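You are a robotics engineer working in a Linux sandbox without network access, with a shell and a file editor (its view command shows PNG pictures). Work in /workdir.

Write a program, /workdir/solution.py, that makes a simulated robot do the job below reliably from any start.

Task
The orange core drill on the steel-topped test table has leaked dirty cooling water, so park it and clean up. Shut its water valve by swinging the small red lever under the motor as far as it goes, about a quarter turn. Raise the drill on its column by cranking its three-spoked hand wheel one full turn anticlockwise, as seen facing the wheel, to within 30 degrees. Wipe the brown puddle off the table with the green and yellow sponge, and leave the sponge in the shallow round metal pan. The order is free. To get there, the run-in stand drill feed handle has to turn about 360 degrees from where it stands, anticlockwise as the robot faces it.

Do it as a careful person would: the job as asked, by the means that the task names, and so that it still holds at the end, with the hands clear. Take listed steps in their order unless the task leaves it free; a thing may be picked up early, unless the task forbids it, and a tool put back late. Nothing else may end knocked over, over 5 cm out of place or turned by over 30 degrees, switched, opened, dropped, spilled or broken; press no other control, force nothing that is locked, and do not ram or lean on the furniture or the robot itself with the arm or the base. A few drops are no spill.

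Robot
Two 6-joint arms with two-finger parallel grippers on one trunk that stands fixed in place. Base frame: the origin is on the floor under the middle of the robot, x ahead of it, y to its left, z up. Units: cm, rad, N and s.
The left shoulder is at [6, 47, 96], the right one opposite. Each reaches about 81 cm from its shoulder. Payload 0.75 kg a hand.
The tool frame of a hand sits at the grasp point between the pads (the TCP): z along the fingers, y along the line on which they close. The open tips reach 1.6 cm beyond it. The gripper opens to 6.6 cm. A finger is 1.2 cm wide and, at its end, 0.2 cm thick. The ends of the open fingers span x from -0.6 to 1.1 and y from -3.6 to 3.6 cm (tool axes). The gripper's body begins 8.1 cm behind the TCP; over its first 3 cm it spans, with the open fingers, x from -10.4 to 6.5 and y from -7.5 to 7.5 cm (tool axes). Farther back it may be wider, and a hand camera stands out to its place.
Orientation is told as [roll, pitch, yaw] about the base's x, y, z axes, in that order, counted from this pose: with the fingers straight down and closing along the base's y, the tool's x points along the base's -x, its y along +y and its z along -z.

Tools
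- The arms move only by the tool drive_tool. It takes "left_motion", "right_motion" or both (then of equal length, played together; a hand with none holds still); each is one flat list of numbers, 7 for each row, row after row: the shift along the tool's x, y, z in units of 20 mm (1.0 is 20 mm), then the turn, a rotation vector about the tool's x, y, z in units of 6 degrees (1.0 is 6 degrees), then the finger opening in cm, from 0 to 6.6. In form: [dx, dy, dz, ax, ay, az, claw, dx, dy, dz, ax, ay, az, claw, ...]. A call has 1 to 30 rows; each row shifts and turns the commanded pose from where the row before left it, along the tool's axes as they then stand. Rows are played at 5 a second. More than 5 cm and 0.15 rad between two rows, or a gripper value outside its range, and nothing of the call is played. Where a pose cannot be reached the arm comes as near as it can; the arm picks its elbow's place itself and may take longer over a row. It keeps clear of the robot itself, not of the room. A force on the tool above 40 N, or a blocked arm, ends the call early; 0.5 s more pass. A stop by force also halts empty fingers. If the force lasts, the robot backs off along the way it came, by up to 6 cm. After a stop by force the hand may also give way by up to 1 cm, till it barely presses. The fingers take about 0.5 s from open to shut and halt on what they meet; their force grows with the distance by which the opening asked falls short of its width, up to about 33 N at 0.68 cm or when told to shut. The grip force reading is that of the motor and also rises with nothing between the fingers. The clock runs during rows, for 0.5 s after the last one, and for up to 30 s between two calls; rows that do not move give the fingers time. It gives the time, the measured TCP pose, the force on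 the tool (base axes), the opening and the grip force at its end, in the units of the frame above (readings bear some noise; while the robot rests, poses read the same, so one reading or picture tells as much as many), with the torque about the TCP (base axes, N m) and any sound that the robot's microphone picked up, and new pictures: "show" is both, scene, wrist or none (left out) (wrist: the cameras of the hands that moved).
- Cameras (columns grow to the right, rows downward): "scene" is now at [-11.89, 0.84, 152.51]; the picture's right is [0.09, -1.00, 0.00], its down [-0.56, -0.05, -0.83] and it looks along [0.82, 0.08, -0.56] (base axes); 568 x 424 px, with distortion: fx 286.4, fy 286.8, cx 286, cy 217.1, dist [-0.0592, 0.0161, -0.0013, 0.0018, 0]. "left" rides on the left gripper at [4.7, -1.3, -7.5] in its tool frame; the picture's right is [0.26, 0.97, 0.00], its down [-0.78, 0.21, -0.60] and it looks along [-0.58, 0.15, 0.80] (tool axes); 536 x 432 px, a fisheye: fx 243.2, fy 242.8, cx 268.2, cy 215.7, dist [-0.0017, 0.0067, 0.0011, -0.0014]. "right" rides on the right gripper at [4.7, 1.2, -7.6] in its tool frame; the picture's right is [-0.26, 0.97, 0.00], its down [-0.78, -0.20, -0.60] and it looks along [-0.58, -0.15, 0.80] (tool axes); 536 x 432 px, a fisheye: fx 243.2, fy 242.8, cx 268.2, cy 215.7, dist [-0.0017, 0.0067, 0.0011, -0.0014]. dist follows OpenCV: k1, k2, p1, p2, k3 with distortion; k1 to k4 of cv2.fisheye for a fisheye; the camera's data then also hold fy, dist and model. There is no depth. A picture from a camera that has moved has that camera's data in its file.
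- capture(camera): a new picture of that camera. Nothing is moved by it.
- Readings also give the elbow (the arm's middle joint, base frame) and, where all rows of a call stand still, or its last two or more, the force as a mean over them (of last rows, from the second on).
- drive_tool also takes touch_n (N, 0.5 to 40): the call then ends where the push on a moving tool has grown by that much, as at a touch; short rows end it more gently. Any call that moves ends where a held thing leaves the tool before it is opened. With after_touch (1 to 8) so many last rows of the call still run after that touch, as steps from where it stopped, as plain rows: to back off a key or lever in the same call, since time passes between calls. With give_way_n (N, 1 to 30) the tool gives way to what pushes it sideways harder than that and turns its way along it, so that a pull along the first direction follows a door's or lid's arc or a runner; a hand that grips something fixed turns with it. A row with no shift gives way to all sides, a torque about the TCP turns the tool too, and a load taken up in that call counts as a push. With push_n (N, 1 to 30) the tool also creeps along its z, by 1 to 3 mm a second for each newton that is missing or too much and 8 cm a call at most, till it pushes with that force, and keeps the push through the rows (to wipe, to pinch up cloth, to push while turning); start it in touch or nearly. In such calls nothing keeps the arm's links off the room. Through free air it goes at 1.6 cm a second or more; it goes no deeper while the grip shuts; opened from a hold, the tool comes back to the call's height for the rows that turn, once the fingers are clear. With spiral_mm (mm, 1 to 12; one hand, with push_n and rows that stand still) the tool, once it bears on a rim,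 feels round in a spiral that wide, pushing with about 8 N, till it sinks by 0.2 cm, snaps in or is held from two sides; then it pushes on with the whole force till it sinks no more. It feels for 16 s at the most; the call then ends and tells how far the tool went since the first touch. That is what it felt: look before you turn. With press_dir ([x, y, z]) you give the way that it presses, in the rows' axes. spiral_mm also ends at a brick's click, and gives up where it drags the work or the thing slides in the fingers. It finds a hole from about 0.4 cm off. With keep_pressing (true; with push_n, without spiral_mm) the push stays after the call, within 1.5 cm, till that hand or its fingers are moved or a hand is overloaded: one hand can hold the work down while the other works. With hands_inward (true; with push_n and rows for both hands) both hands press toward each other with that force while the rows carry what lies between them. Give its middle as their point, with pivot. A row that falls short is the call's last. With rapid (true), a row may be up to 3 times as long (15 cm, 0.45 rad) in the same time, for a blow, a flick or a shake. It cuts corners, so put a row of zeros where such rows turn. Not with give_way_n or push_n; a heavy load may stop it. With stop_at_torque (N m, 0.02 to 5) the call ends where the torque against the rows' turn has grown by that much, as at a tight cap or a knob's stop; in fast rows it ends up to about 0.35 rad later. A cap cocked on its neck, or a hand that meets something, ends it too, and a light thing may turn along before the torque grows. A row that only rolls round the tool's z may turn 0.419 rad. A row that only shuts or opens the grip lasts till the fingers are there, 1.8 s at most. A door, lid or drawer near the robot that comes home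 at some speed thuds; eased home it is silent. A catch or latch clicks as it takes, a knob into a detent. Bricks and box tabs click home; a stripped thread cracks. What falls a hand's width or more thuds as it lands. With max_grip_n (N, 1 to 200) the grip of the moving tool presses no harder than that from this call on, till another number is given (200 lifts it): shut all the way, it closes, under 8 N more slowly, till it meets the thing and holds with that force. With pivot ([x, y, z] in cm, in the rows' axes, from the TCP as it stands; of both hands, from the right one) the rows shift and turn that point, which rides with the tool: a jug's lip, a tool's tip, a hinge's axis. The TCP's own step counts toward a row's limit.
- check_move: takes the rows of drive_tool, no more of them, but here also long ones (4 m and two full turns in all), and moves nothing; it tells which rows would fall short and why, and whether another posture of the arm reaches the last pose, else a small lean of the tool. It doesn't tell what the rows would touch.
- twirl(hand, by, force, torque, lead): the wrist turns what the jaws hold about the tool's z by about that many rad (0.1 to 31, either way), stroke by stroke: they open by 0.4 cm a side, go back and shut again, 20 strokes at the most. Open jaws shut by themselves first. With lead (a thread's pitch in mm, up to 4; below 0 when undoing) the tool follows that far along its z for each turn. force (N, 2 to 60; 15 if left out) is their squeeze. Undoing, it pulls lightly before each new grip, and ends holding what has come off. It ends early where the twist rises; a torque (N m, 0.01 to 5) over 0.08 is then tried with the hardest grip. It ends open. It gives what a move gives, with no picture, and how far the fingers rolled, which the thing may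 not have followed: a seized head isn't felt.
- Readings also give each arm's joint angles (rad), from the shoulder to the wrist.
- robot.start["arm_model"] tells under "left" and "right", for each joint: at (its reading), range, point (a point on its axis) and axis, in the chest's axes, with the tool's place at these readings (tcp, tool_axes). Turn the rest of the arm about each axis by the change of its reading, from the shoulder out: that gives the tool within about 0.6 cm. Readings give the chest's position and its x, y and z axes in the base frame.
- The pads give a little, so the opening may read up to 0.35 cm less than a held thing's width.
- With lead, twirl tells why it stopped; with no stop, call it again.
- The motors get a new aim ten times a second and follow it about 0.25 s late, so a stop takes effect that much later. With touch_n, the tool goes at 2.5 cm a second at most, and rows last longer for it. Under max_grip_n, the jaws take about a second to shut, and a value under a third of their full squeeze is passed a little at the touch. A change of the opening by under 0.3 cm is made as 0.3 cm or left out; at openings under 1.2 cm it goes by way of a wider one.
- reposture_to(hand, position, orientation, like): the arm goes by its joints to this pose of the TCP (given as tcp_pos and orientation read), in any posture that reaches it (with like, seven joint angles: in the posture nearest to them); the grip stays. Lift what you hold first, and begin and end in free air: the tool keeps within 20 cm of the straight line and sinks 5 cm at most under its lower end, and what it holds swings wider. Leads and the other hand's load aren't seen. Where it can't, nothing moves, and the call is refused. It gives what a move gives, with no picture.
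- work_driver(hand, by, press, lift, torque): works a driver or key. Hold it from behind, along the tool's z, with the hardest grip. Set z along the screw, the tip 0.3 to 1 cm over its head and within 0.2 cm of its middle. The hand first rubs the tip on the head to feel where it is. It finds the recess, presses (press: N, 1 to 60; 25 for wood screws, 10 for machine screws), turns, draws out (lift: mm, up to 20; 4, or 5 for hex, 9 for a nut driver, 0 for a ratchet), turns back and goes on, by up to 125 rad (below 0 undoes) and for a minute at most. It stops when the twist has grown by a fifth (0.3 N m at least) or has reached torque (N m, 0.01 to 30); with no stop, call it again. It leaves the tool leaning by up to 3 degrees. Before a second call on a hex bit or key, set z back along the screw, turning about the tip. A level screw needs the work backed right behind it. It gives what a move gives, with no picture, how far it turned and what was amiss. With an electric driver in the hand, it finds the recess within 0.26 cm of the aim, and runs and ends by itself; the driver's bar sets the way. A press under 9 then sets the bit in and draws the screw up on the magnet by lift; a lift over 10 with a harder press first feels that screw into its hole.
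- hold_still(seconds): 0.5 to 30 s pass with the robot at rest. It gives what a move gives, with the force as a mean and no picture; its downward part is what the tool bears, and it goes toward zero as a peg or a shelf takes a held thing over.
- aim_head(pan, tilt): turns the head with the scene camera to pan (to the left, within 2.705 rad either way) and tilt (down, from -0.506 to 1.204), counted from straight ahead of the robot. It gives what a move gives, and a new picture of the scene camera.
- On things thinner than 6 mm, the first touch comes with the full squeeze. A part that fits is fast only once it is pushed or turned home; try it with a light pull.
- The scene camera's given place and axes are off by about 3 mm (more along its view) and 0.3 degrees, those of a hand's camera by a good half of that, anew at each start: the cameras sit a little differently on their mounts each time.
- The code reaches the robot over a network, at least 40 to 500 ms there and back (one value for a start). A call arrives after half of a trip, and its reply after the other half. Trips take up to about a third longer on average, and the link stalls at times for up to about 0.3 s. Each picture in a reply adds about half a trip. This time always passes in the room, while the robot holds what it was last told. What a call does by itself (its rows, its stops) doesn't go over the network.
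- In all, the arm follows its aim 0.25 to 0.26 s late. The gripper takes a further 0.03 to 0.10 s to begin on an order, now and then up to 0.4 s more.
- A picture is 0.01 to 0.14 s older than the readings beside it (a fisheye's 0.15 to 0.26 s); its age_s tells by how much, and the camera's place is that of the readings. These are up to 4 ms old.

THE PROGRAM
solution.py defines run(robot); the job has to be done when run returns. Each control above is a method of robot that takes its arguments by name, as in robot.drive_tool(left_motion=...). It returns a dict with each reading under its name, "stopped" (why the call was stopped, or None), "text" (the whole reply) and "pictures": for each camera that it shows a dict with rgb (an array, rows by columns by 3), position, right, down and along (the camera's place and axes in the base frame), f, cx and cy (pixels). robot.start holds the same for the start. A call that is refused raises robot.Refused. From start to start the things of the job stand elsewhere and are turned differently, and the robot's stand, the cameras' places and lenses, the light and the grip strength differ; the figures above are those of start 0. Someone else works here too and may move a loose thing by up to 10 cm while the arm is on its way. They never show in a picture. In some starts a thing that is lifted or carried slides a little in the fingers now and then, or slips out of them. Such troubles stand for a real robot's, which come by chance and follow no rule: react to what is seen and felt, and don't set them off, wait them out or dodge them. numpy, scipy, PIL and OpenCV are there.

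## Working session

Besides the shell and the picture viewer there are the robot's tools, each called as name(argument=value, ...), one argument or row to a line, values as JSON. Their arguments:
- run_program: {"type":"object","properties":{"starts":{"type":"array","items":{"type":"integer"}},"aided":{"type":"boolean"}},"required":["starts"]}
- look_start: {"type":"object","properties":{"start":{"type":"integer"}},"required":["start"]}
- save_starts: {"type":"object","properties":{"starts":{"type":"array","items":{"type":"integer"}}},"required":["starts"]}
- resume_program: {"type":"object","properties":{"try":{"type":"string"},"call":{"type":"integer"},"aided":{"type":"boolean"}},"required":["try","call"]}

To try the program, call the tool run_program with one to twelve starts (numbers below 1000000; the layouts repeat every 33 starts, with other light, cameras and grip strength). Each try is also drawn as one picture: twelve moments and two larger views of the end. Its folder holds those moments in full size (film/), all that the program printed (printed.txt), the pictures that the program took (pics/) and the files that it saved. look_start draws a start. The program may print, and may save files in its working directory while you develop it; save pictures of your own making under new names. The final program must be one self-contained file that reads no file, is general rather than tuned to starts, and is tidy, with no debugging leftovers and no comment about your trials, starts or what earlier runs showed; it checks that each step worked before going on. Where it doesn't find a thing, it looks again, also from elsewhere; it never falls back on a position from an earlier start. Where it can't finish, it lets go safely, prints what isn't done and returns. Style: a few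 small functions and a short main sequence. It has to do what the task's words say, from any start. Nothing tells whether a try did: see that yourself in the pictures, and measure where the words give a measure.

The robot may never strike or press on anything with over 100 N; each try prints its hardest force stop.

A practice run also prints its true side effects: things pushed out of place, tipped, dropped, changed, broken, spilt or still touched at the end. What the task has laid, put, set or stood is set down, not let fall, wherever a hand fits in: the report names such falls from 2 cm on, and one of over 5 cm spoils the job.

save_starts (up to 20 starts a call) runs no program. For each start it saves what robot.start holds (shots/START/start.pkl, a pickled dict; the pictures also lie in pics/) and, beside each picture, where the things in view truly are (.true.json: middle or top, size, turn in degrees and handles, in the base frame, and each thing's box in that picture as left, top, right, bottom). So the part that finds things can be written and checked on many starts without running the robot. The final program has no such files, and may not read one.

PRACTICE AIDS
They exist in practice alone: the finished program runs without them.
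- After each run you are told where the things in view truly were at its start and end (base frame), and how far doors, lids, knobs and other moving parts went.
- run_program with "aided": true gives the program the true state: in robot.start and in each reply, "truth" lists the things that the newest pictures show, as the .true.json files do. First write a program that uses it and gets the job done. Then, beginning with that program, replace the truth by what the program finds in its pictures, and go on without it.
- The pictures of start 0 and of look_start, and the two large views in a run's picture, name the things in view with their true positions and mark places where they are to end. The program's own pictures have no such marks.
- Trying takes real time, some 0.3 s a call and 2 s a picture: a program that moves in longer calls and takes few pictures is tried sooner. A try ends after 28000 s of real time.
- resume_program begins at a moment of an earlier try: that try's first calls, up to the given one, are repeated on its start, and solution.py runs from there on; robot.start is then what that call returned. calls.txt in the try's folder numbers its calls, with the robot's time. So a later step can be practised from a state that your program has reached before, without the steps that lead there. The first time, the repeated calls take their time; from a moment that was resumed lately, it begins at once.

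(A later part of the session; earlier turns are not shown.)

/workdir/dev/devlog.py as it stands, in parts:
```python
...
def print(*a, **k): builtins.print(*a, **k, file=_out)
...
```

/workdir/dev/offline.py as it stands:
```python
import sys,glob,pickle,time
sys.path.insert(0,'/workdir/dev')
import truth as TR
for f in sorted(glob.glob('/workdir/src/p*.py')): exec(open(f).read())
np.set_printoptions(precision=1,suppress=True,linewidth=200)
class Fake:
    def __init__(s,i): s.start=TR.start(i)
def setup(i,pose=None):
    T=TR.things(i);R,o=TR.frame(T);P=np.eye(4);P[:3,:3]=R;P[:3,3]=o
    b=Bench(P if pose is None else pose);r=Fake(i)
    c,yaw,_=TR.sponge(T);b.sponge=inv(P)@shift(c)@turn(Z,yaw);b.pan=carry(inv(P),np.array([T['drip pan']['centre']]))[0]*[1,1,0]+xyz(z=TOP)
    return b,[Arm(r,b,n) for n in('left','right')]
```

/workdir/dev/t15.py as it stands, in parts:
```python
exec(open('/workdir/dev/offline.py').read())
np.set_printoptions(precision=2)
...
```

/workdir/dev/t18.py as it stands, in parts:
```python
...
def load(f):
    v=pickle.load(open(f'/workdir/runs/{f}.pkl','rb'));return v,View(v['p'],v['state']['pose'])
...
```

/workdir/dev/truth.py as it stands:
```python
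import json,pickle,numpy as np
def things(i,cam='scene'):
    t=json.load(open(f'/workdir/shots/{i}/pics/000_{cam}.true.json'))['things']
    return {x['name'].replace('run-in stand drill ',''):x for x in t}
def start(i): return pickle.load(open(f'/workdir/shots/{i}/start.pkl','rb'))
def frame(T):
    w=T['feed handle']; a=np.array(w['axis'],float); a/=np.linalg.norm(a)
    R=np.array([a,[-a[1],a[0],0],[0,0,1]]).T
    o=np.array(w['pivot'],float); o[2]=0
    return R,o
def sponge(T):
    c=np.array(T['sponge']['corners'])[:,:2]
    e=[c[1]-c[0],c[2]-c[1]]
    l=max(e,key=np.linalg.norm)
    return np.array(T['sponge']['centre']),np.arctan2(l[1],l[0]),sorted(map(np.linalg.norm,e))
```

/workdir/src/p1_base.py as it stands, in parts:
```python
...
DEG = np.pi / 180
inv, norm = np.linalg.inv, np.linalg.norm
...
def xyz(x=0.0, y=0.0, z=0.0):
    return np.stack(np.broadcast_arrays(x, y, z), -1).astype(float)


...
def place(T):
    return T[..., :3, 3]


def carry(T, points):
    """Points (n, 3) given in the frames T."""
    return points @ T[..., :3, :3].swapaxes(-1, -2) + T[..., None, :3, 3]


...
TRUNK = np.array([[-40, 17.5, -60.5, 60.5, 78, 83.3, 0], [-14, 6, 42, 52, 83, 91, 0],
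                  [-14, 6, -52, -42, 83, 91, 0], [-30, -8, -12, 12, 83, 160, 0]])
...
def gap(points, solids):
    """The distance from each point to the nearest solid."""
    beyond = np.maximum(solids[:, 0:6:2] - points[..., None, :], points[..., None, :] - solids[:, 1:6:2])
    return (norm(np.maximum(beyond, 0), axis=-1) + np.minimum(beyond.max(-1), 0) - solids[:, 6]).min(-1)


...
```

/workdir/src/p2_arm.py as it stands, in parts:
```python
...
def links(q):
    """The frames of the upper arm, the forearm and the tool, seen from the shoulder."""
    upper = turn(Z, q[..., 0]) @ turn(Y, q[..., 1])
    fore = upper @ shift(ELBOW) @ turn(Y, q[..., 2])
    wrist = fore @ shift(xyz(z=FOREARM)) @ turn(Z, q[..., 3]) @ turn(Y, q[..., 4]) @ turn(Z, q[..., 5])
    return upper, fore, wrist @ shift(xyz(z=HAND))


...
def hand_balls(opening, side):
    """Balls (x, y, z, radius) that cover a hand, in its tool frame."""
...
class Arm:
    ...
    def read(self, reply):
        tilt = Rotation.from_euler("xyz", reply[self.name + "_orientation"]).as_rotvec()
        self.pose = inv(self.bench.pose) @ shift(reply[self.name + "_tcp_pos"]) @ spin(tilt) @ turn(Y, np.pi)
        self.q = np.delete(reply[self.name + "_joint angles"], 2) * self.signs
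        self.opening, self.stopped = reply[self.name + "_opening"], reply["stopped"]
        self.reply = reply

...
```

```bash
cd /workdir; echo == 13; grep -nE "valve|lever" runs/028_start13/log.txt | cut -c1-180; echo == 28; grep -nE "wheel|valve|lever|match .* rival|Trying|NOT" runs/028_start28/log.txt | cut -c1-180 | sed -n '1,200p' | awk 'NR>38' | head -60
```

```text
== 13
70:104.1 r travel<shut_valve< n27 [-7.7 -6.8 98.4] lag [0.3 0.  0.4] F [-12  -7   3] op 6.6 [ 30  31 101  56 -58 142] valve 80.0 
71:105.1 r move<shut_valve<ca n2 [-6.5 -7.2 98.6] lag [0.4 0.2 0.6] F [-14  -8   4] op 6.6 [ 29  32  99  56 -58 141] valve 80.0 
72:      view 8 right hand_view<shut_valve<carry_out valve 80.0
73:   lever 4.92 x 1.13 [ 0.   0.5 -0.7] 7.125014353363424
74:106.3 r move<shut_valve<ca n2 [-5.3 -6.6 97.9] lag [0.4 0.1 0.5] F [-15  -7   3] op 6.6 [ 29  35  95  56 -57 141] valve 80.0 
75:      view 9 right hand_view<shut_valve<carry_out valve 80.0
76:   lever 5.36 x 1.24 [0.  0.  0.1] 7.125016366261083
77:108.6 r grip<push_lever<sh n3 [-5.2 -6.5 97.8] lag [0.3 0.  0.6] F [-11  -6   3] op 0.0 [ 28  35  95  56 -56 141] valve 80.0 
78:110.0 r move<push_lever<sh n4 [-2.7 -9.6 97.1] lag [0.2 0.1 0.6] F [-15  -5   4] op 0.0 [ 24  37  93  52 -53 143] valve 80.0 
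79:111.2 r move<push_lever<sh n3 [ -0.5 -10.3  97.2] lag [0.4 0.1 0.6] F [-17  -5   2] op 0.0 [ 22  40  87  52 -51 142] valve 80.0 
80:116.8 r push_lever<shut_va n25 [ -0.1  -4.8 100.1] lag [0.1 0.2 1.6] F [-12  -5   1] op 0.0 [ 22  41  87  26 -52 158] valve 4.6 
81:118.3 r push_lever<shut_va n4 [ 0.  -6.7 97.7] lag [-0.   0.   1.1] F [ 8  3 -2] op 0.0 [ 22  41  87  36 -48 152] valve 4.4 
82:119.7 r push_lever<shut_va n4 [-4.8 -6.3 96. ] lag [-0.1  0.1  2.5] F [16  7 -8] op 0.0 [ 25  36 100  37 -54 154] valve 4.4 
83:121.8 r grip<push_lever<sh n3 [-4.9 -6.3 96. ] lag [-0.   0.1  2.5] F [0 1 0] op 6.6 [ 25  36 100  37 -54 154] valve 4.4 
84:123.6 r move<shut_valve<ca n6 [-5.2 -6.8 97.8] lag [0.  0.2 2.9] F [-1 -2 -8] op 6.6 [ 28  35  95  56 -57 141] valve 4.4 
85:      view 10 right hand_view<shut_valve<carry_out valve 4.4
86:   lever 5.47 x 1.19 [ 0.  -0.2  0. ] 84.2894069192942
== 28
49:   match 1.44 rival 0.77 aside -0.0 found 234.1
50: 78.3 l move<stroke<raise_ n7 [-11.7 -11.  107.9] lag [ 0.2 -0.1 -0.7] F [-3  7  0] op 6.6 [-25  32  59  41  40  63] wheel -236 
51: 79.7 l move<stroke<raise_ n2 [-11.6 -10.9 106.8] lag [ 0.2 -0.2 -1.2] F [ 0 -5  7] op 6.6 [-25  32  60  42  39  62] wheel -236 
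52: 80.8 l move<stroke<raise_ n1 [-11.6 -11.  106. ] lag [ 0.3 -0.3 -1. ] F [-5  9  0] op 6.6 [-25  33  60  42  39  62] wheel -236 
53: 82.7 l grip<stroke<raise_ n3 [-11.5 -11.  105.7] lag [ 0.2 -0.3 -0.6] F [-6 19  0] op 2.2 [-24  33  60  41  39  63] wheel -233 
54: 86.2 l crank<stroke<raise n13 [-11.1 -14.1 113. ] lag [-1.5 -0.1  5. ] F [ -6  22 -16] op 2.1 [-24  32  60  66  23  25] wheel -263 
56: 89.6 l crank<stroke<raise n10 [-10.8 -14.1 120.7] lag [-1.3  1.2  5.2] F [ -2  14 -20] op 2.0 [-23  32  60 123  24 -45] wheel -289 
58: 92.5 l crank<stroke<raise n10 [-10.9 -11.  126.5] lag [-0.8  2.2  5.1] F [ -1   7 -20] op 1.9 [-23  32  60 143  41 -78] wheel -312 
60: 95.4 l crank<stroke<raise n10 [-11.   -5.7 130.6] lag [-0.3  2.3  3.3] F [  9 -14  -4] op 1.9 [-23  32  60 146  60 -94] wheel -336 
62: 98.1 l crank<stroke<raise n10 [-10.9  -1.6 132.1] lag [0.1 2.7 1.5] F [ 3 -9  2] op 1.9 [ -23   32   60  144   72 -104] wheel -353 STOP 10 : F at 40 N 
64:100.2 l crank<stroke<raise n6 [-11.   -0.9 132.2] lag [0.1 2.  1.3] F [ 14 -24   9] op 1.9 [ -23   32   60  144   74 -105] wheel -355 
66:101.5 l crank<stroke<raise n2 [-10.9  -1.5 132.1] lag [-0.1  0.6  1.1] F [-10  18 -14] op 1.9 [ -24   33   59  142   72 -103] wheel -353 
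67:103.2 l grip<stroke<raise_ n3 [-11.   -1.5 132.6] lag [-0.   0.6  0.6] F [ 1 -6 -1] op 6.6 [ -24   33   58  143   72 -102] wheel -353 
68:105.0 l stroke<raise_drill n5 [-15.2  -1.4 126.6] lag [-0.3  1.   1.3] F [  9 -23   0] op 6.6 [ -28   31   73  144   85 -106] wheel -353 
69:      view 7 scene scene_view<raise_drill<carry_out wheel -353
70:   match 1.19 rival 0.93 aside -0.8 found 353.7
72:112.0 l travel<shut_valve< n24 [-7.6 -6.1 99.2] lag [ 0.2 -0.6 -0.5] F [-6 20  4] op 6.6 [-27  44  74 107  62  58] valve 80.0 
73:113.2 l move<shut_valve<ca n2 [-6.3 -6.9 98.6] lag [ 0.1 -0.7 -0.4] F [-9 19  2] op 6.6 [-26  47  70 106  60  59] valve 80.0 
74:      view 8 left hand_view<shut_valve<carry_out valve 80.0
75:   lever 5.16 x 1.30 [0.  0.5 0.3] 8.972625994420765
76:115.7 l grip<push_lever<sh n3 [-6.3 -7.  98.6] lag [ 0.  -0.6 -0.4] F [-7 18  4] op 0.0 [-26  47  70 106  60  60] valve 80.0 
77:117.4 l move<push_lever<sh n4 [-3.4 -9.2 97.8] lag [ 0.  -0.6 -0.3] F [-10  23   4] op 0.0 [-24  54  57 104  57  65] valve 80.0 
78:118.9 l move<push_lever<sh n3 [-1.  -9.9 98.1] lag [ 0.  -0.6 -0.4] F [-12  25   3] op 0.0 [-22  58  49 103  54  70] valve 80.0 
79:124.7 l push_lever<shut_va n24 [ -1.   -4.7 101.1] lag [ 0.1 -0.5  0.7] F [-4 10  0] op 0.0 [-22  58  50 109  72  66] valve -0.0 
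80:126.4 l push_lever<shut_va n4 [-0.8 -6.5 98.6] lag [-0.2 -0.7  0.2] F [-2  4  0] op 0.0 [-22  58  50 103  65  68] valve 0.0 
81:128.1 l push_lever<shut_va n4 [-5.6 -6.1 96.6] lag [-0.3 -0.6  2. ] F [  9 -25  -8] op 0.0 [-27  55  61 103  70  63] valve 0.0 
82:130.0 l grip<push_lever<sh n3 [-5.7 -6.  96.6] lag [-0.3 -0.6  1.9] F [  7 -18  -7] op 6.6 [-27  55  61 103  70  63] valve 0.0 
83:131.9 l move<shut_valve<ca n5 [-5.9 -6.2 98.7] lag [-0.  -0.3  1.9] F [  7 -23  -6] op 6.6 [-25  46  72 107  60  59] valve 0.0 
84:      view 9 left hand_view<shut_valve<carry_out valve 0.0
85:   lever 5.47 x 1.20 [-0.  -0.1  0.1] 87.5104476988993
652:Trying again to wipe up and leave the sponge in the pan: the sponge was not found.
674:NOT DONE: could not wipe up and leave the sponge in the pan: the sponge was not found.
```

```bash
cd /workdir; cat > dev/brief.sh <<'EOF'
#!/bin/bash
# brief.sh run: the log without plain moves
for r in "$@"; do echo "== $r"; grep -nE "hold|FAILED|stains|pan \[|pan offset|ferry worth|nudge \[|step \[|Trying|NOT" runs/$r/log.txt | cut -c1-130; done
EOF
dev/brief.sh 028_start28 028_start13 028_start5 028_start20
```

```text
== 028_start28
89:   pan [-23.4  52.6  72. ] match 0.23
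91:   pan [-24.9  52.6  72. ] match 0.43
93:   stains [(2607, array([-15.,  40.]))]
94:   hold 0.38077001519804266 [ 0. 35.]
98:   step [-0.1 -1.   0.1] 2.7524791059644795
127:   FAILED a finger caught on the sponge's edge
134:   pan [-23.1  52.6  72. ] match 0.22
136:   pan [-24.9  52.6  72. ] match 0.45
138:   stains [(2585, array([-15.,  40.])), (114, array([-6., 51.]))]
139:   hold 0.5031538730448123 [ 0. 35.]
143:   step [-0.2 -1.   0.1] -2.9342439521555605e-06
172:   FAILED a finger caught on the sponge's edge
179:   pan [-23.4  52.6  72. ] match 0.22
181:   pan [-24.9  52.6  72. ] match 0.40
183:   stains [(2599, array([-15.,  40.])), (54, array([-7., 51.])), (40, array([-14.,  50.])), (34, array([-6., 49.]))]
184:   hold 0.3375892539725784 [ 0. 35.]
188:   step [-0.2 -0.8  0.2] 5.9061370671302695
211:   ferry worth 0.23 turn -37
241:   ferry worth 0.10 turn -1
250:   ferry worth 0.09 turn -0
253:   FAILED the sponge could not be carried
258:   pan [-23.7  53.2  72. ] match 0.21
260:   pan [-25.8  53.2  72. ] match 0.26
264:   pan [-18.9  39.7  72. ] match 0.15
266:   pan [-24.9  51.7  72. ] match 0.47
268:   stains [(149, array([-18.,  36.]))]
269:   hold 0.8088982466726558 [180.  25.]
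273:   step [-0.6 -0.3 -0.1] 4.610633066449805
296:   ferry worth 0.70 turn 4
325:   ferry worth 0.05 turn 101
327:   ferry worth 0.70 turn 1
341:   FAILED the sponge could not be carried
347:   pan [-23.7  53.5  72. ] match 0.22
349:   pan [-25.8  52.9  72. ] match 0.44
351:   stains [(206, array([-10.,  32.]))]
352:   hold 0.8554382417821993 [180.  20.]
356:   step [-0.8 -0.5 -0.1] 3.2154813504450126
386:   ferry worth 0.70 turn -0
411:   ferry worth -0.31 turn -9
420:   ferry worth -0.05 turn -4
423:   FAILED the sponge could not be carried
428:   pan [-23.7  53.5  72. ] match 0.19
430:   pan [-25.8  52.9  72. ] match 0.32
432:   stains [(192, array([-12.,  36.]))]
433:   hold 0.8554382417821993 [ 0. 20.]
437:   step [-0.6 -1.2  0.1] 2.6025520300928617
463:   FAILED a finger caught on the sponge's edge
468:   pan [-23.7  53.2  72. ] match 0.20
470:   pan [-25.8  52.9  72. ] match 0.38
472:   stains [(75, array([-11.,  36.]))]
473:   hold 0.8554382417821993 [ 0. 20.]
477:   step [-0.6 -1.1  0. ] 2.7263089849394055
499:   ferry worth 0.59 turn -19
527:   ferry worth 0.22 turn 10
538:   ferry worth 0.39 turn 5
541:   FAILED the sponge could not be carried
546:   pan [-23.7  53.2  72. ] match 0.20
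548:   pan [-25.8  53.2  72. ] match 0.23
552:   pan [-6.9 39.1 72. ] match 0.13
554:   pan [-24.9  51.7  72. ] match 0.45
556:   stains [(157, array([-16.,  35.])), (58, array([-13.,  45.]))]
557:   hold 0.8443322571455761 [ 0. 15.]
561:   step [-0.6 -1.1 -0. ] 2.973729288657963
587:   ferry worth 0.40 turn -11
616:   ferry worth 0.32 turn 20
625:   ferry worth 0.38 turn -10
630:   FAILED the sponge could not be carried
634:   pan [-23.7  53.2  72. ] match 0.22
638:   pan [-25.8  53.2  72. ] match 0.29
652:Trying again to wipe up and leave the sponge in the pan: the sponge was not found.
656:   pan [-23.7  53.2  72. ] match 0.22
661:   pan [-25.8  53.2  72. ] match 0.29
674:NOT DONE: could not wipe up and leave the sponge in the pan: the sponge was not found.
== 028_start13
91:   pan [-22.8  52.6  72. ] match 0.37
93:   stains [(2543, array([-15.,  40.]))]
94:   hold 0.46973548844046087 [180.  20.]
98:   step [-1.5  0.1 -0.8] -1.5943077492113693
128:   ferry worth 0.62 turn 19
158:   ferry worth 0.70 turn -21
171:   pan offset [ 0.  -0.8  0. ] match 0.24
173:   stains []
182:   pan [-22.8  52.6  72. ] match 0.59
184:   stains []
== 028_start5
87:   pan [-22.8  52.9  72. ] match 0.38
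89:   stains [(2536, array([-15.,  40.])), (259, array([-8., 57.]))]
90:   hold 0.28966103245733366 [180.  35.]
91:   nudge [ -1.2   0.  -30. ] worth 0.60 press 0.62
95:   step [-1.   0.3 -0.9] -1.3180708252739133e-05
109:   pan [-22.5  52.9  72. ] match 0.38
111:   stains [(2557, array([-15.,  40.])), (63, array([-13.,  55.]))]
112:   hold 0.6323895157347861 [180.  30.]
116:   step [-0.5  1.4 -0.8] 0.20935846490632704
147:   ferry worth 0.51 turn -37
176:   ferry worth 0.70 turn -40
188:   pan offset [-1.5 -4.5 -0.5] match 0.16
189:   ferry worth 0.70 turn -0
200:   pan offset [0.5 1.8 0. ] match 0.19
202:   stains []
213:   pan [-23.4  52.6  72. ] match 0.58
215:   stains []
== 028_start20
126:   pan [-22.8  52.6  72. ] match 0.56
128:   stains [(2734, array([-15.,  40.])), (79, array([-13.,  50.])), (41, array([-5., 50.]))]
129:   hold -0.3100244983360889 [180.  35.]
130:   nudge [ -2.5   3.  -15. ] worth 0.23 press 0.23
134:   step [-0.2  0.1  0. ] 4.918144628376935e-07
146:   pan [-22.8  52.6  72. ] match 0.48
148:   stains [(2758, array([-15.,  40.]))]
149:   hold 0.3191806424975729 [180.  35.]
153:   step [-0. -0.  0.] 0.7538556838429256
175:   ferry worth 0.23 turn -15
204:   ferry worth 0.44 turn -20
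216:   pan offset [0.5 0.  0. ] match 0.18
218:   stains []
228:   pan [-22.8  52.6  72. ] match 0.69
230:   stains [(168, array([-23.,  58.])), (77, array([-15.,  55.]))]
```

```bash
cd /workdir; sed -n '105,146p;186,202p' runs/028_start5/log.txt | cut -c1-175; python3 - <<'EOF'
import pickle,numpy as np
L=pickle.load(open('/workdir/runs/028_start28/log.pkl','rb'))
prev=None
for e in L:
    t=e['r'].get('truth') or [];t=t['things'] if isinstance(t,dict) else t
    w=[x['now'] for x in t if 'feed handle' in x['name']]
    if e['r']['clock']>100 and w and (prev is None or abs(w[0]-prev)>1): print(e['r']['clock'],e['who'],w);prev=w[0]
    elif w: last=e['r']['clock']
EOF
```

```text
178.6 l move<let_go<clean_ n8 [-10.6  53.1  84.8] lag [ 0.6 -0.2  3. ] F [ 1 -1 -8] op 6.6 [-12  45  65 -18  50  43] sp [-10.6  52.7  73.6] 7 
182.7 l travel<go_home<loo n15 [-44.4  70.8 115.7] lag [-0.7  0.1  0.1] F [11 -1  8] op 6.6 [  0 -18  90   0 109   1] sp [-10.6  52.7  73.6] 7 
      view 13 scene scene_view<lookouts<survey<clean_up<carry_out sp [-10.6  52.7  73.6] 7
   sponge 10.14 x 6.28 scale 0.98 [-10.   53.1  75.2] yaw 6
   pan [-22.5  52.9  72. ] match 0.38
      view 14 scene scene_view<seen_dirt<clean_up<carry_out sp [-10.6  52.7  73.6] 7
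   stains [(2557, array([-15.,  40.])), (63, array([-13.,  55.]))]
   hold 0.6323895157347861 [180.  30.]
188.8 l travel<approach<ta n15 [-15.4  53.1  82.7] lag [ 0.2 -0.5  0.3] F [-16   7   4] op 6.6 [-23  37  86  26  35 -48] sp [-10.6  52.7  73.6] 7 
      view 15 left hand_view<approach<take<use_sponge<clean_up sp [-10.6  52.7  73.6] 7
   sponge 8.86 x 6.02 scale 1.07 [-11.3  54.2  75.2] yaw 6
   step [-0.5  1.4 -0.8] 0.20935846490632704
   fit 0.96
191.0 l move<take<use_spon n3 [-13.8  53.3  80.8] lag [ 0.1 -0.3  0.2] F [-18   9   3] op 6.6 [-23  43  78  28  40 -48] sp [-10.6  52.7  73.6] 7 
192.2 l move<take<use_spon n1 [-14.   53.3  80.4] lag [ 0.1 -0.3  0.1] F [-18   7   3] op 6.6 [-23  43  78  27  40 -48] sp [-10.6  52.7  73.6] 7 
194.0 l sink<take<use_spon n4 [-13.4  53.6  78.6] lag [ 0.3 -0.2  0.3] F [-17   7   5] op 6.6 [-23  46  76  27  40 -48] sp [-10.6  52.7  73.6] 7 
      view 16 left hand_view<sink<take<use_sponge<clean_up sp [-10.6  52.7  73.6] 7
   fit 1.00
   tips [-3.14, 0.3, 3.31] moved [0.06, -0.3, 0.12] turned [-0.3  0.3  0.1]
196.2 l sink<take<use_spon n3 [-12.5  53.4  77.9] lag [ 0.3 -0.2  0.2] F [-16   6   6] op 6.6 [-23  48  74  27  39 -47] sp [-10.6  52.7  73.6] 7 
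      view 17 left hand_view<sink<take<use_sponge<clean_up sp [-10.6  52.7  73.6] 7
   fit 1.00
   tips [-2.27, -0.02, 2.7] moved [0.08, -0.04, -0.0] turned [ 0.2 -0.1  0.1]
198.3 l sink<take<use_spon n2 [-12.2  53.6  77.2] lag [ 0.3 -0.3  0.2] F [-17   7   6] op 6.6 [-22  49  74  28  38 -47] sp [-10.6  52.7  73.6] 7 
      view 18 left hand_view<sink<take<use_sponge<clean_up sp [-10.6  52.7  73.6] 7
   fit 1.00
   tips [-2.04, 0.13, 1.92] moved [0.06, -0.09, 0.03] turned [-0.2 -0.1 -0. ]
200.1 l sink<take<use_spon n1 [-11.9  53.5  77.2] lag [ 0.2 -0.2  0.2] F [-20   9   5] op 6.6 [-22  50  73  28  38 -47] sp [-10.6  52.7  73.6] 7 
      view 19 left hand_view<sink<take<use_sponge<clean_up sp [-10.6  52.7  73.6] 7
   fit 1.00
   tips [-1.75, -0.07, 1.95] moved [-0.0, 0.03, 0.01] turned [0.1 0.2 0.1]
202.0 l sink<take<use_spon n1 [-11.8  53.4  77.2] lag [-0.1 -0.2  0.2] F [ 2 -1  2] op 6.6 [-22  50  72  28  38 -47] sp [-10.6  52.7  73.6] 7 
      view 20 left hand_view<sink<take<use_sponge<clean_up sp [-10.6  52.7  73.6] 7
   fit 1.00
   tips [-1.63, -0.11, 1.94] moved [-0.01, 0.02, -0.0] turned [ 0.1 -0.1 -0. ]
204.4 l sink<take<use_spon n4 [-11.7  53.7  75.5] lag [ 0.3 -0.2  0.2] F [-19   7   5] op 6.6 [-22  52  71  27  38 -47] sp [-10.6  52.8  73.6] 6 
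      view 21 left hand_view<sink<take<use_sponge<clean_up sp [-10.6  52.8  73.6] 6
   fit 0.99
   tips [-1.48, 0.13, 0.36] moved [0.09, -0.1, -0.05] turned [ 0.3  0.6 -1.2]
207.2 l take<use_sponge<cl n4 [-10.6  54.   74.3] lag [ 0.3 -0.3  0.2] F [-12   4   7] op 6.6 [-21  55  68  27  38 -46] sp [-10.5  53.   73.6] 7 
209.0 l grip<take<use_spon n3 [-10.5  53.9  74.4] lag [ 0.2 -0.2  0.1] F [-6  2  0] op 3.5 [-21  55  68  27  37 -46] sp [-10.5  52.9  73.7] 7 STOP 1 : the held thing left the 
   grip 8.9 3.5
   grip 7.9 3.48
      view 22 left hand_view<over_pan<use_sponge<clean_up<carry_out sp [-22.7  54.5  78.1] -65
   pan offset [-1.5 -4.5 -0.5] match 0.16
   ferry worth 0.70 turn -0
   grip 7.9 3.48
252.0 l move<ferry<over_pa n2 [-23.4  53.   79.5] lag [0.2 0.  0.7] F [13 -2 -7] op 3.5 [-11  34 101 -45  38  93] sp [-23.1  53.2  78.1] -66 
   grip 7.6 3.48
253.4 l move<ferry<over_pa n2 [-23.6  52.   79.5] lag [-0.1 -0.1 -0. ] F [11 -1 -1] op 3.5 [-13  34 101 -45  37  92] sp [-23.4  52.2  78.1] -66 
   grip 8.0 3.48
254.8 l move<ferry<over_pa n2 [-24.1  50.9  79.3] lag [-0.1 -0.1 -0.1] F [ 9 -2 -1] op 3.5 [-14  34 101 -44  36  90] sp [-23.8  51.   77.9] -66 
   grip 7.3 3.48
256.2 l move<ferry<over_pa n2 [-24.5  49.6  79.3] lag [-0.1 -0.  -0.1] F [ 9 -1 -1] op 3.5 [-16  34 101 -45  35  88] sp [-24.1  49.7  77.9] -65 
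   grip 8.6 3.48
      view 23 left hand_view<over_pan<use_sponge<clean_up<carry_out sp [-24.2  49.7  77.9] -65
   pan offset [0.5 1.8 0. ] match 0.19
      view 24 scene scene_view<seen_dirt<use_sponge<clean_up<carry_out sp [-24.2  49.7  77.9] -65
   stains []
100.2 crank<stroke<raise_drill [-355.0]
101.5 crank<stroke<raise_drill [-353.2]
290.0 travel<go_home<lookouts [-296.9]
293.7 travel<lookouts<survey [-294.0]
523.3 travel<lookouts<survey [-289.9]
```

```bash
cd /workdir; sed -n '86,88p;208,256p;322,343p' runs/028_start28/log.txt | cut -c1-175
```

```text
140.6 l travel<go_home<car n23 [-26.   31.2 115.7] lag [ 0.4 -0.1  0.1] F [-1 -1 -8] op 6.6 [ -1 -19  91   1 110  -1] sp [-9.1 55.9 73.6] 82 
      view 10 scene scene_view<lookouts<survey<clean_up<carry_out sp [-9.1 55.9 73.6] 82
   sponge 9.41 x 6.77 scale 0.97 [-8.7 56.3 75.2] yaw 81
240.7 l take<use_sponge<cl n4 [-8.4 54.6 74.9] lag [ 0.2 -0.7 -1.3] F [3 3 4] op 6.6 [ 74  35 114 -41  54 142] sp [-8.6 54.4 73.6] -86 
242.7 l grip<take<use_spon n3 [-8.4 54.5 74.9] lag [ 0.2 -0.6 -1.2] F [3 0 0] op 3.6 [ 74  35 114 -41  54 143] sp [-8.5 54.3 73.6] -85 STOP 2 : the held thing left the tool; t
   grip 8.3 3.57
   ferry worth 0.23 turn -37
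244.6 l move<ferry<use_spo n5 [-8.2 54.6 79.8] lag [ 0.  -0.   0.7] F [12  5 -9] op 3.5 [ 74  27 115 -39  58 139] sp [-8.3 54.5 78.2] -85 
   grip 7.5 3.54
246.4 l move<ferry<use_spo n5 [-10.8  51.8  79.8] lag [-0.1 -0.2  0.5] F [10  6 -9] op 3.5 [ 70  25 119 -36  59 143] sp [-10.9  51.7  78.2] 86 
   grip 8.2 3.54
248.3 l move<ferry<use_spo n5 [-13.4  48.8  79.8] lag [-0.1  0.   0.5] F [12  6 -8] op 3.5 [ 66  23 124 -34  59 147] sp [-13.7  48.6  78.1] 76 
   grip 7.8 3.54
250.2 l move<ferry<use_spo n5 [-15.8  46.2  79.8] lag [-0.1 -0.1  0.4] F [12  4 -8] op 3.5 [ 61  21 127 -32  58 151] sp [-16.1  46.1  78.2] 67 
   grip 7.8 3.54
252.2 l move<ferry<use_spo n5 [-18.2  43.6  80. ] lag [-0.  -0.2  0.2] F [ 9  3 -8] op 3.5 [ 55  19 131 -31  58 154] sp [-18.6  43.5  78.3] 58 
   grip 7.5 3.54
254.1 l move<wipe<use_spon n5 [-17.5  43.5  75.6] lag [-0.1 -0.1 -0.3] F [-9 -1  6] op 3.5 [ 55  28 129 -34  51 159] sp [-17.9  43.5  74. ] 56 
255.3 l move<wipe<use_spon n1 [-17.7  43.4  75.1] lag [-0.7 -0.  -0.4] F [9 1 7] op 3.5 [ 55  29 129 -35  51 159] sp [-18.1  43.4  73.7] 56 
256.4 l move<wipe<use_spon n1 [-18.   43.6  75. ] lag [-0.9 -0.1 -0.4] F [ 2 -1  8] op 3.5 [ 55  29 130 -34  51 159] sp [-18.5  43.5  73.7] 57 
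257.5 l wipe<use_sponge<cl n1 [-17.8  43.4  74.7] lag [-0.4  0.1 -1. ] F [-9 -3 28] op 3.5 [ 55  30 129 -35  50 159] sp [-18.3  43.3  73.6] 58 
   grip 7.0 3.54
260.4 l wipe<use_sponge<cl n7 [-11.1  39.7  74.2] lag [ 0.1 -0.4 -0.5] F [-14   2  15] op 3.8 [ 47  36 114 -36  56 149] sp [-11.6  39.7  73.5] 58 
   grip 9.3 3.76
262.1 l wipe<use_sponge<cl n4 [-11.8  36.8  74.2] lag [-1.1 -0.8 -0.5] F [14  8 10] op 3.8 [ 43  35 117 -40  52 149] sp [-12.2  36.8  73.5] 56 
   grip 9.1 3.76
265.1 l wipe<use_sponge<cl n7 [-18.9  40.   74.2] lag [-1.3  0.2 -0.5] F [1 1 3] op 3.8 [ 49  29 133 -43  46 162] sp [-19.2  40.   73.6] 55 STOP 7 : the held thing left the to
   grip 7.0 3.81
266.7 l wipe<use_sponge<cl n3 [-18.6  41.6  74.3] lag [ 0.4  1.9 -0.6] F [-1  0  3] op 3.7 [ 52  30 132 -39  47 161] sp [-19.   41.5  73.6] 54 STOP 2 : the held thing left the
   grip 9.0 3.74
268.9 l wipe<use_sponge<cl n7 [-11.2  39.3  74.2] lag [ 0.2 -0.  -0.5] F [-13   2  12] op 3.8 [ 47  36 115 -36  55 150] sp [-11.7  39.3  73.6] 56 
   grip 8.5 3.76
271.1 l wipe<use_sponge<cl n4 [-12.   36.5  74.2] lag [-0.9 -0.5 -0.5] F [13  8  8] op 3.7 [ 42  35 118 -41  51 150] sp [-12.4  36.5  73.5] 56 
   grip 8.9 3.74
274.0 l wipe<use_sponge<cl n7 [-19.1  39.7  74.2] lag [-1.   0.5 -0.5] F [-2  0  2] op 3.8 [ 48  29 134 -43  45 162] sp [-19.5  39.6  73.6] 55 STOP 7 : the held thing left the
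   grip 7.0 3.79
   ferry worth 0.10 turn -1
276.1 l move<ferry<over_pa n6 [-18.9  39.7  80.1] lag [ 0.1 -0.1  0.5] F [  6   2 -11] op 3.7 [ 48  17 134 -37  54 151] sp [-19.3  39.6  78.7] 61 
   grip 7.0 3.71
277.8 l move<ferry<over_pa n4 [-20.4  42.8  80.3] lag [-0.2  0.1  0.3] F [ 11   0 -10] op 3.7 [ 55  16 136 -33  56 155] sp [-20.8  42.7  78.8] 61 
   grip 7.7 3.71
279.5 l move<ferry<over_pa n4 [-22.   45.8  80. ] lag [-0.2  0.3  0.3] F [12 -2 -8] op 3.7 [ 61  16 138 -28  57 158] sp [-22.4  45.7  78.6] 58 
   grip 6.9 3.66
280.6 l move<ferry<over_pa n4 [-22.1  45.9  80. ] lag [-1.8  3.7  0.1] F [12 -2 -9] op 3.7 [ 61  16 138 -28  57 158] sp [-22.5  45.8  78.6] 59 
281.6 l move<ferry<over_pa n4 [-22.1  45.9  80. ] lag [-3.8  6.6  0.1] F [12 -3 -8] op 3.6 [ 62  16 138 -28  57 158] sp [-22.5  45.8  78.6] 58 
   ferry worth 0.09 turn -0
   grip 4.8 3.64
284.2 l move<ferry<use_spo n8 [-17.3  39.2  80.2] lag [-3.2  6.1 -0.3] F [-10   1   5] op 3.7 [ 47  19 131 -36  55 149] sp [-17.6  39.1  78.7] 59 
   FAILED the sponge could not be carried
285.9 l grip<let_go<clean_ n3 [-17.2  39.2  80.2] lag [-3.3  6.2 -0.3] F [-8  1  4] op 6.6 [ 47  19 131 -36  55 149] sp [-18.1  40.1  73.6] 63 
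290.0 l travel<go_home<loo n15 [-21.9  24.3 114.8] lag [-3.7  6.8  0.9] F [ 0  0 -8] op 6.6 [ -5  -5  78   1 109  -4] sp [-18.1  40.1  73.6] 63 
      view 38 scene scene_view<lookouts<survey<clean_up<carry_out sp [-18.1  40.1  73.6] 63
   grip 8.6 3.74
341.6 l wipe<use_sponge<cl n7 [-15.6  40.7  73.9] lag [ 5.3 -1.5 -0.3] F [ 5 -5  4] op 3.8 [  12   26  134   47   35 -145] sp [-15.6  40.8  73.6] 67 STOP 4 : F at 40 N 
   grip 6.2 3.81
   ferry worth 0.05 turn 101
343.4 l move<ferry<over_pa n6 [-15.9  40.7  75.6] lag [ 0.4 -0.2  5. ] F [-2  3  1] op 3.7 [  12   23  135   44   36 -141] sp [-15.8  40.9  74.4] 67 STOP 3 : the held thing le
   ferry worth 0.70 turn 1
345.1 l move<ferry<use_spo n4 [-15.7  40.5  79.8] lag [-0.  -0.   0.4] F [  9  -5 -10] op 3.7 [  12   14  136   38   42 -133] sp [-15.6  40.8  78.7] 67 
   grip 7.6 3.71
346.4 l move<ferry<use_spo n2 [-14.5  39.3  80.2] lag [ 0.1 -0.2 -0.2] F [-8  8  3] op 3.7 [  11   15  132   37   44 -133] sp [-14.3  39.6  79. ] 68 
347.5 l move<ferry<use_spo n1 [-14.9  39.2  79.6] lag [ 0.1  0.  -0.4] F [-6  4  4] op 3.7 [  11   16  132   35   44 -132] sp [-14.8  39.5  78.4] 69 
   grip 7.7 3.71
348.8 l move<ferry<use_spo n2 [-13.8  38.1  79.5] lag [ 0.2 -0.1 -0.2] F [-9  8  3] op 3.7 [  10   18  129   35   45 -132] sp [-13.7  38.4  78.3] 68 
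   grip 8.0 3.71
350.1 l move<ferry<use_spo n2 [-12.7  37.1  79.5] lag [ 0.2 -0.2 -0.2] F [-8  8  3] op 3.7 [  10   20  125   34   47 -131] sp [-12.6  37.3  78.3] 69 
   grip 7.7 3.71
351.3 l move<ferry<use_spo n2 [-11.6  35.8  79.5] lag [ 0.1 -0.3 -0.1] F [-9  9  3] op 3.7 [   9   22  121   32   49 -130] sp [-11.5  36.   78.4] 69 
   grip 8.0 3.71
353.1 l move<use_sponge<cl n4 [-11.7  35.5  75.1] lag [ 0.2 -0.1 -0.4] F [-8  5  7] op 3.7 [   9   29  121   36   43 -136] sp [-11.6  35.7  74. ] 69 
354.1 l move<use_sponge<cl n1 [-11.5  35.5  75. ] lag [-0.3  0.4 -0.5] F [ 3 -4  6] op 3.7 [   9   29  121   37   43 -136] sp [-11.3  35.7  73.8] 67 
   FAILED the sponge could not be carried
355.8 l grip<let_go<clean_ n3 [-11.5  35.6  74.9] lag [-0.2  0.3 -0.4] F [ 1 -2  6] op 6.6 [   9   30  121   37   42 -136] sp [-11.4  35.8  73.6] 68 
358.3 l move<let_go<clean_ n8 [-11.5  35.7  80. ] lag [ 0.2 -0.2  0.8] F [ 9 -6 -9] op 6.6 [   9   21  122   33   49 -130] sp [-11.7  36.1  73.6] 67 
```

```bash
cd /workdir; cat > dev/t33.py <<'EOF'
exec(open('/workdir/dev/offline.py').read())
import re
b,arms=setup(28);arm=arms[0]
L=pickle.load(open('/workdir/runs/028_start28/log.pkl','rb'))
def own(arm,q,opening):
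    upper, fore, tool = (arm.shoulder @ T for T in links(q))
    hand = hand_balls(opening, arm.side)
    points = np.concatenate([carry(upper, xyz([0, 0, 0, 6], 0, [18, 24, 30, 30])),carry(fore, xyz(z=[5, 10, 15, 20, 25])), carry(tool, hand[:, :3])], -2)
    radii = np.r_[np.full(9, 3.8), hand[:, 3]]
    g=gap(carry(arm.bench.pose, points), TRUNK)-radii;s=norm(points - place(arm.shoulder), axis=-1) - 6-radii
    return 'trunk %.1f (ball %d at %s) shoulder %.1f'%(g.min(),g.argmin(),carry(arm.bench.pose, points)[g.argmin()],s.min())
for e in L:
    t=e['r']['text']
    if 'short' in t or 'reach' in t or 'clear' in t:
        print(e['r']['clock'],e['who'],e['r']['stopped'],'|',t[:t.index('clock')][:330].replace('\n',' '),own(arm,e['q'],e['claw']),(e['q']/DEG).round())
print(L[5]['r']['text'][:200])
for d in glob.glob('/workdir/runs/0[12]*/log.pkl'):
    n=[e['r']['clock'] for e in pickle.load(open(d,'rb')) if 'short' in e['r'].get('text','')]
    if n: print(d,n)
EOF
python3 dev/t33.py
```

```text
280.6 move<ferry<over_pan None |  trunk -0.2 (ball 13 at [18.1 61.8 83.5]) shoulder 8.2 [ 61.  16. 138. -28.  57. 158.]
281.6 move<ferry<over_pan None |  trunk -0.2 (ball 13 at [18.  61.8 83.5]) shoulder 8.2 [ 62.  16. 138. -28.  57. 158.]
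414.4 move<ferry<over_pan None |  trunk 0.1 (ball 19 at [19.  58.4 84.2]) shoulder 7.7 [  23.    0.  154.   43.   30. -124.]
415.5 move<ferry<over_pan None |  trunk 0.0 (ball 19 at [18.9 58.4 84.1]) shoulder 7.6 [  23.    0.  154.   43.   30. -124.]
505.7 move<ferry<over_pan None |  trunk 0.3 (ball 13 at [18.3 62.  84.2]) shoulder 8.2 [ 52.   8. 142. -17.  47. 156.]
507.4 move<ferry<over_pan None |  trunk 0.4 (ball 13 at [18.2 62.1 84.2]) shoulder 8.2 [ 52.   8. 142. -17.  46. 156.]
508.5 move<ferry<over_pan None |  trunk 0.3 (ball 12 at [18.5 61.7 82.6]) shoulder 8.2 [ 53.   8. 142. -17.  46. 156.]
509.5 move<ferry<over_pan None |  trunk 0.3 (ball 12 at [18.5 61.6 82.6]) shoulder 8.2 [ 53.   8. 142. -17.  46. 156.]
510.6 move<ferry<over_pan None |  trunk 0.3 (ball 12 at [18.5 61.6 82.6]) shoulder 8.2 [ 53.   8. 142. -17.  46. 156.]
582.4 move<ferry<over_pan None |  trunk 0.5 (ball 13 at [18.4 62.2 84.1]) shoulder 8.2 [ 49.   6. 143. -13.  43. 155.]
583.5 move<ferry<over_pan None |  trunk 0.4 (ball 13 at [18.4 62.2 84.1]) shoulder 8.2 [ 49.   6. 143. -13.  43. 155.]
clock: 20.3
left_tcp_pos: [72.75, 25.32, 116.0]
left_orientation: [1.8, -0.303, -1.703]
left_force: [-12.1, 5.2, -17.9]
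left_ft_torque: [-0.42, -0.01, 0.02]
left_opening: 1.89
left_grip_force: 18.5
le
/workdir/runs/028_start5/log.pkl [145.3]
/workdir/runs/028_start28/log.pkl [280.6, 281.6, 414.4, 415.5, 505.7, 507.4, 508.5, 509.5, 510.6, 582.4, 583.5]
/workdir/runs/027_start28/log.pkl [71.2, 72.2, 73.3, 92.9, 191.7, 192.8, 193.9, 195.2, 197.8, 215.7, 216.9, 218.9, 226.8, 312.4, 314.9, 323.2, 324.8, 359.8]
/workdir/runs/028_start20/log.pkl [178.9]
/workdir/runs/028_start13/log.pkl [128.1]
```

```bash
cd /workdir; cat >> dev/t33.py <<'EOF'
print('-----')
for d,ts in (('028_start28',[280.6,281.6,505.7]),('028_start5',[145.3]),('028_start20',[178.9]),('028_start13',[128.1]),('027_start28',[71.2,92.9,191.7,215.7,312.4,359.8])):
    b,arms=setup(int(d.split('start')[1]))
    for e in pickle.load(open(f'/workdir/runs/{d}/log.pkl','rb')):
        if e['r']['clock'] in ts:
            arm=arms[e['h']=='right']
            print(d,e['r']['clock'],e['who'],[l for l in e['r']['text'].split('\n') if not re.match('(left|right)_|clock|chest|head pan|truth',l)],own(arm,e['q'],e['claw']),(e['q']/DEG).round(),[k for k in e['r'] if not re.match('(left|right)_',k)])
EOF
python3 dev/t33.py | sed -n '/-----/,$p' | cut -c1-600
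```

```text
-----
028_start28 280.6 move<ferry<over_pan ["left hand out of reach, approached as far as the arm can: row 1 (row 1: the arm would meet the robot's body; short by 0.9 cm and 0.0 rad)", "left joints allow a turn about the tool's z of: [0.0, -0.349]", 'stops so far: 2, the hardest at 40 N'] trunk -0.2 (ball 13 at [18.1 61.8 83.5]) shoulder 8.2 [ 61.  16. 138. -28.  57. 158.] ['stopped', 'text', 'clock', 'left hand out of reach, approached as far as the arm can', "left joints allow a turn about the tool's z of", 'chest position', 'chest axes', 'head pan, tilt', 'stops so far', 'truth']
028_start28 281.6 move<ferry<over_pan ["left hand out of reach, approached as far as the arm can: row 1 (row 1: the arm would meet the robot's body; short by 0.8 cm and 0.0 rad)", "left joints allow a turn about the tool's z of: [0.0, -0.175]", 'stops so far: 2, the hardest at 40 N'] trunk -0.2 (ball 13 at [18.  61.8 83.5]) shoulder 8.2 [ 62.  16. 138. -28.  57. 158.] ['stopped', 'text', 'clock', 'left hand out of reach, approached as far as the arm can', "left joints allow a turn about the tool's z of", 'chest position', 'chest axes', 'head pan, tilt', 'stops so far', 'truth']
028_start28 505.7 move<ferry<over_pan ["left hand out of reach, approached as far as the arm can: row 3 (row 3: the arm would meet the robot's body; short by 0.4 cm and 0.0 rad)", "left joints allow a turn about the tool's z of: [0.0, -0.524]", 'stops so far: 6, the hardest at 40 N'] trunk 0.3 (ball 13 at [18.3 62.  84.2]) shoulder 8.2 [ 52.   8. 142. -17.  47. 156.] ['stopped', 'text', 'clock', 'left hand out of reach, approached as far as the arm can', "left joints allow a turn about the tool's z of", 'chest position', 'chest axes', 'head pan, tilt', 'stops so far', 'truth']
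028_start5 145.3 travel<go_home<carry_out ["right hand out of reach, approached as far as the arm can: row 12 (row 12: the arm can't take that pose from this posture; short by 0.9 cm and 0.07 rad)", "right joints allow a turn about the tool's z of: [2.618, -6.283]", 'stops so far: 1, the hardest at 40 N'] trunk 18.7 (ball 0 at [ 12.9 -44.3 112.4]) shoulder 8.2 [ 21.  24.  96.  26.  -0. 105.] ['stopped', 'text', 'clock', 'right hand out of reach, approached as far as the arm can', "right joints allow a turn about the tool's z of", 'chest position', 'chest axes', 'head pan, tilt', 'stops so far'
028_start20 178.9 travel<go_home<carry_out ['right hand out of reach, approached as far as the arm can: row 10 (row 10: joint 4 at its end (1 is at the shoulder); short by 0.7 cm and 0.07 rad)', "right joints allow a turn about the tool's z of: [3.665, -2.443]", 'stops so far: 21, the hardest at 40 N'] trunk 18.5 (ball 0 at [ 14.2 -44.  111.8]) shoulder 8.2 [ 20.  29.  85. 175. -14. -35.] ['stopped', 'text', 'clock', 'right hand out of reach, approached as far as the arm can', "right joints allow a turn about the tool's z of", 'chest position', 'chest axes', 'head pan, tilt', 'stops so far', '
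028_start13 128.1 travel<go_home<carry_out ["right hand out of reach, approached as far as the arm can: row 12 (row 12: the arm can't take that pose from this posture; short by 0.3 cm and 0.035 rad)", "right joints allow a turn about the tool's z of: [2.618, -6.283]", 'stops so far: 1, the hardest at 40 N'] trunk 18.9 (ball 0 at [ 11.8 -45.2 112.9]) shoulder 8.2 [ 18.  20. 110.  26.  -1. 105.] ['stopped', 'text', 'clock', 'right hand out of reach, approached as far as the arm can', "right joints allow a turn about the tool's z of", 'chest position', 'chest axes', 'head pan, tilt', 'stops so fa
027_start28 71.2 move<ferry<wipe ['left hand out of reach, approached as far as the arm can: row 5 (row 5: joint 4, 6 at its end (1 is at the shoulder); short by 0.5 cm and 0.035 rad)', "left joints allow a turn about the tool's z of: [0.0, -6.109]"] trunk 5.9 (ball 26 at [25.3 61.5 84.7]) shoulder 8.2 [  40.    9.  148. -175.    7.  175.] ['stopped', 'text', 'clock', 'left hand out of reach, approached as far as the arm can', "left joints allow a turn about the tool's z of", 'chest position', 'chest axes', 'head pan, tilt', 'truth']
027_start28 92.9 travel<go_home<lookouts ["left hand out of reach, approached as far as the arm can: row 1 (row 1: the arm can't take that pose from this posture; short by 1.9 cm and 0.105 rad)", "left joints allow a turn about the tool's z of: [0.524, -6.109]"] trunk 8.4 (ball 26 at [27.4 63.7 84.5]) shoulder 8.2 [  41.   13.  141. -163.    3.  163.] ['stopped', 'text', 'clock', 'left hand out of reach, approached as far as the arm can', "left joints allow a turn about the tool's z of", 'chest position', 'chest axes', 'head pan, tilt', 'truth']
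027_start28 191.7 move<ferry<wipe ['left hand out of reach, approached as far as the arm can: row 1 (row 1: joint 4, 6 at its end (1 is at the shoulder); short by 0.4 cm and 0.035 rad)', "left joints allow a turn about the tool's z of: [0.175, -5.934]"] trunk 10.3 (ball 26 at [29.8 58.1 84.7]) shoulder 8.2 [  28.   11.  143. -170.    3.  169.] ['stopped', 'text', 'clock', 'left hand out of reach, approached as far as the arm can', "left joints allow a turn about the tool's z of", 'chest position', 'chest axes', 'head pan, tilt', 'truth']
027_start28 215.7 move<ferry<over_pan ['left hand out of reach, approached as far as the arm can: row 1 (row 1: joint 4, 6 at its end (1 is at the shoulder); short by 0.4 cm and 0.035 rad)', "left joints allow a turn about the tool's z of: [0.0, -6.109]"] trunk 15.3 (ball 26 at [34.4 55.7 87.1]) shoulder 8.2 [  19.   12.  132. -176.  -13.  175.] ['stopped', 'text', 'clock', 'left hand out of reach, approached as far as the arm can', "left joints allow a turn about the tool's z of", 'chest position', 'chest axes', 'head pan, tilt', 'truth']
027_start28 312.4 move<ferry<over_pan ['left hand out of reach, approached as far as the arm can: row 1 (row 1: joint 6 at its end (1 is at the shoulder); short by 0.4 cm and 0.035 rad)', "left joints allow a turn about the tool's z of: [6.109, 0.0]"] trunk 3.6 (ball 9 at [19.4 64.1 78.5]) shoulder 7.9 [  48.    9.  139.   -3.   46. -175.] ['stopped', 'text', 'clock', 'left hand out of reach, approached as far as the arm can', "left joints allow a turn about the tool's z of", 'chest position', 'chest axes', 'head pan, tilt', 'truth']
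027_start28 359.8 travel<go_home<lookouts ['left hand out of reach, approached as far as the arm can: row 1 (row 1: joint 6 at its end (1 is at the shoulder); short by 1.6 cm and 0.122 rad)', "left joints allow a turn about the tool's z of: [0.0, -6.109]"] trunk 5.3 (ball 9 at [-13.   65.6  86. ]) shoulder 8.2 [134.  11. 118.  -8.  74. 174.] ['stopped', 'text', 'clock', 'left hand out of reach, approached as far as the arm can', "left joints allow a turn about the tool's z of", 'chest position', 'chest axes', 'head pan, tilt', 'truth']
```

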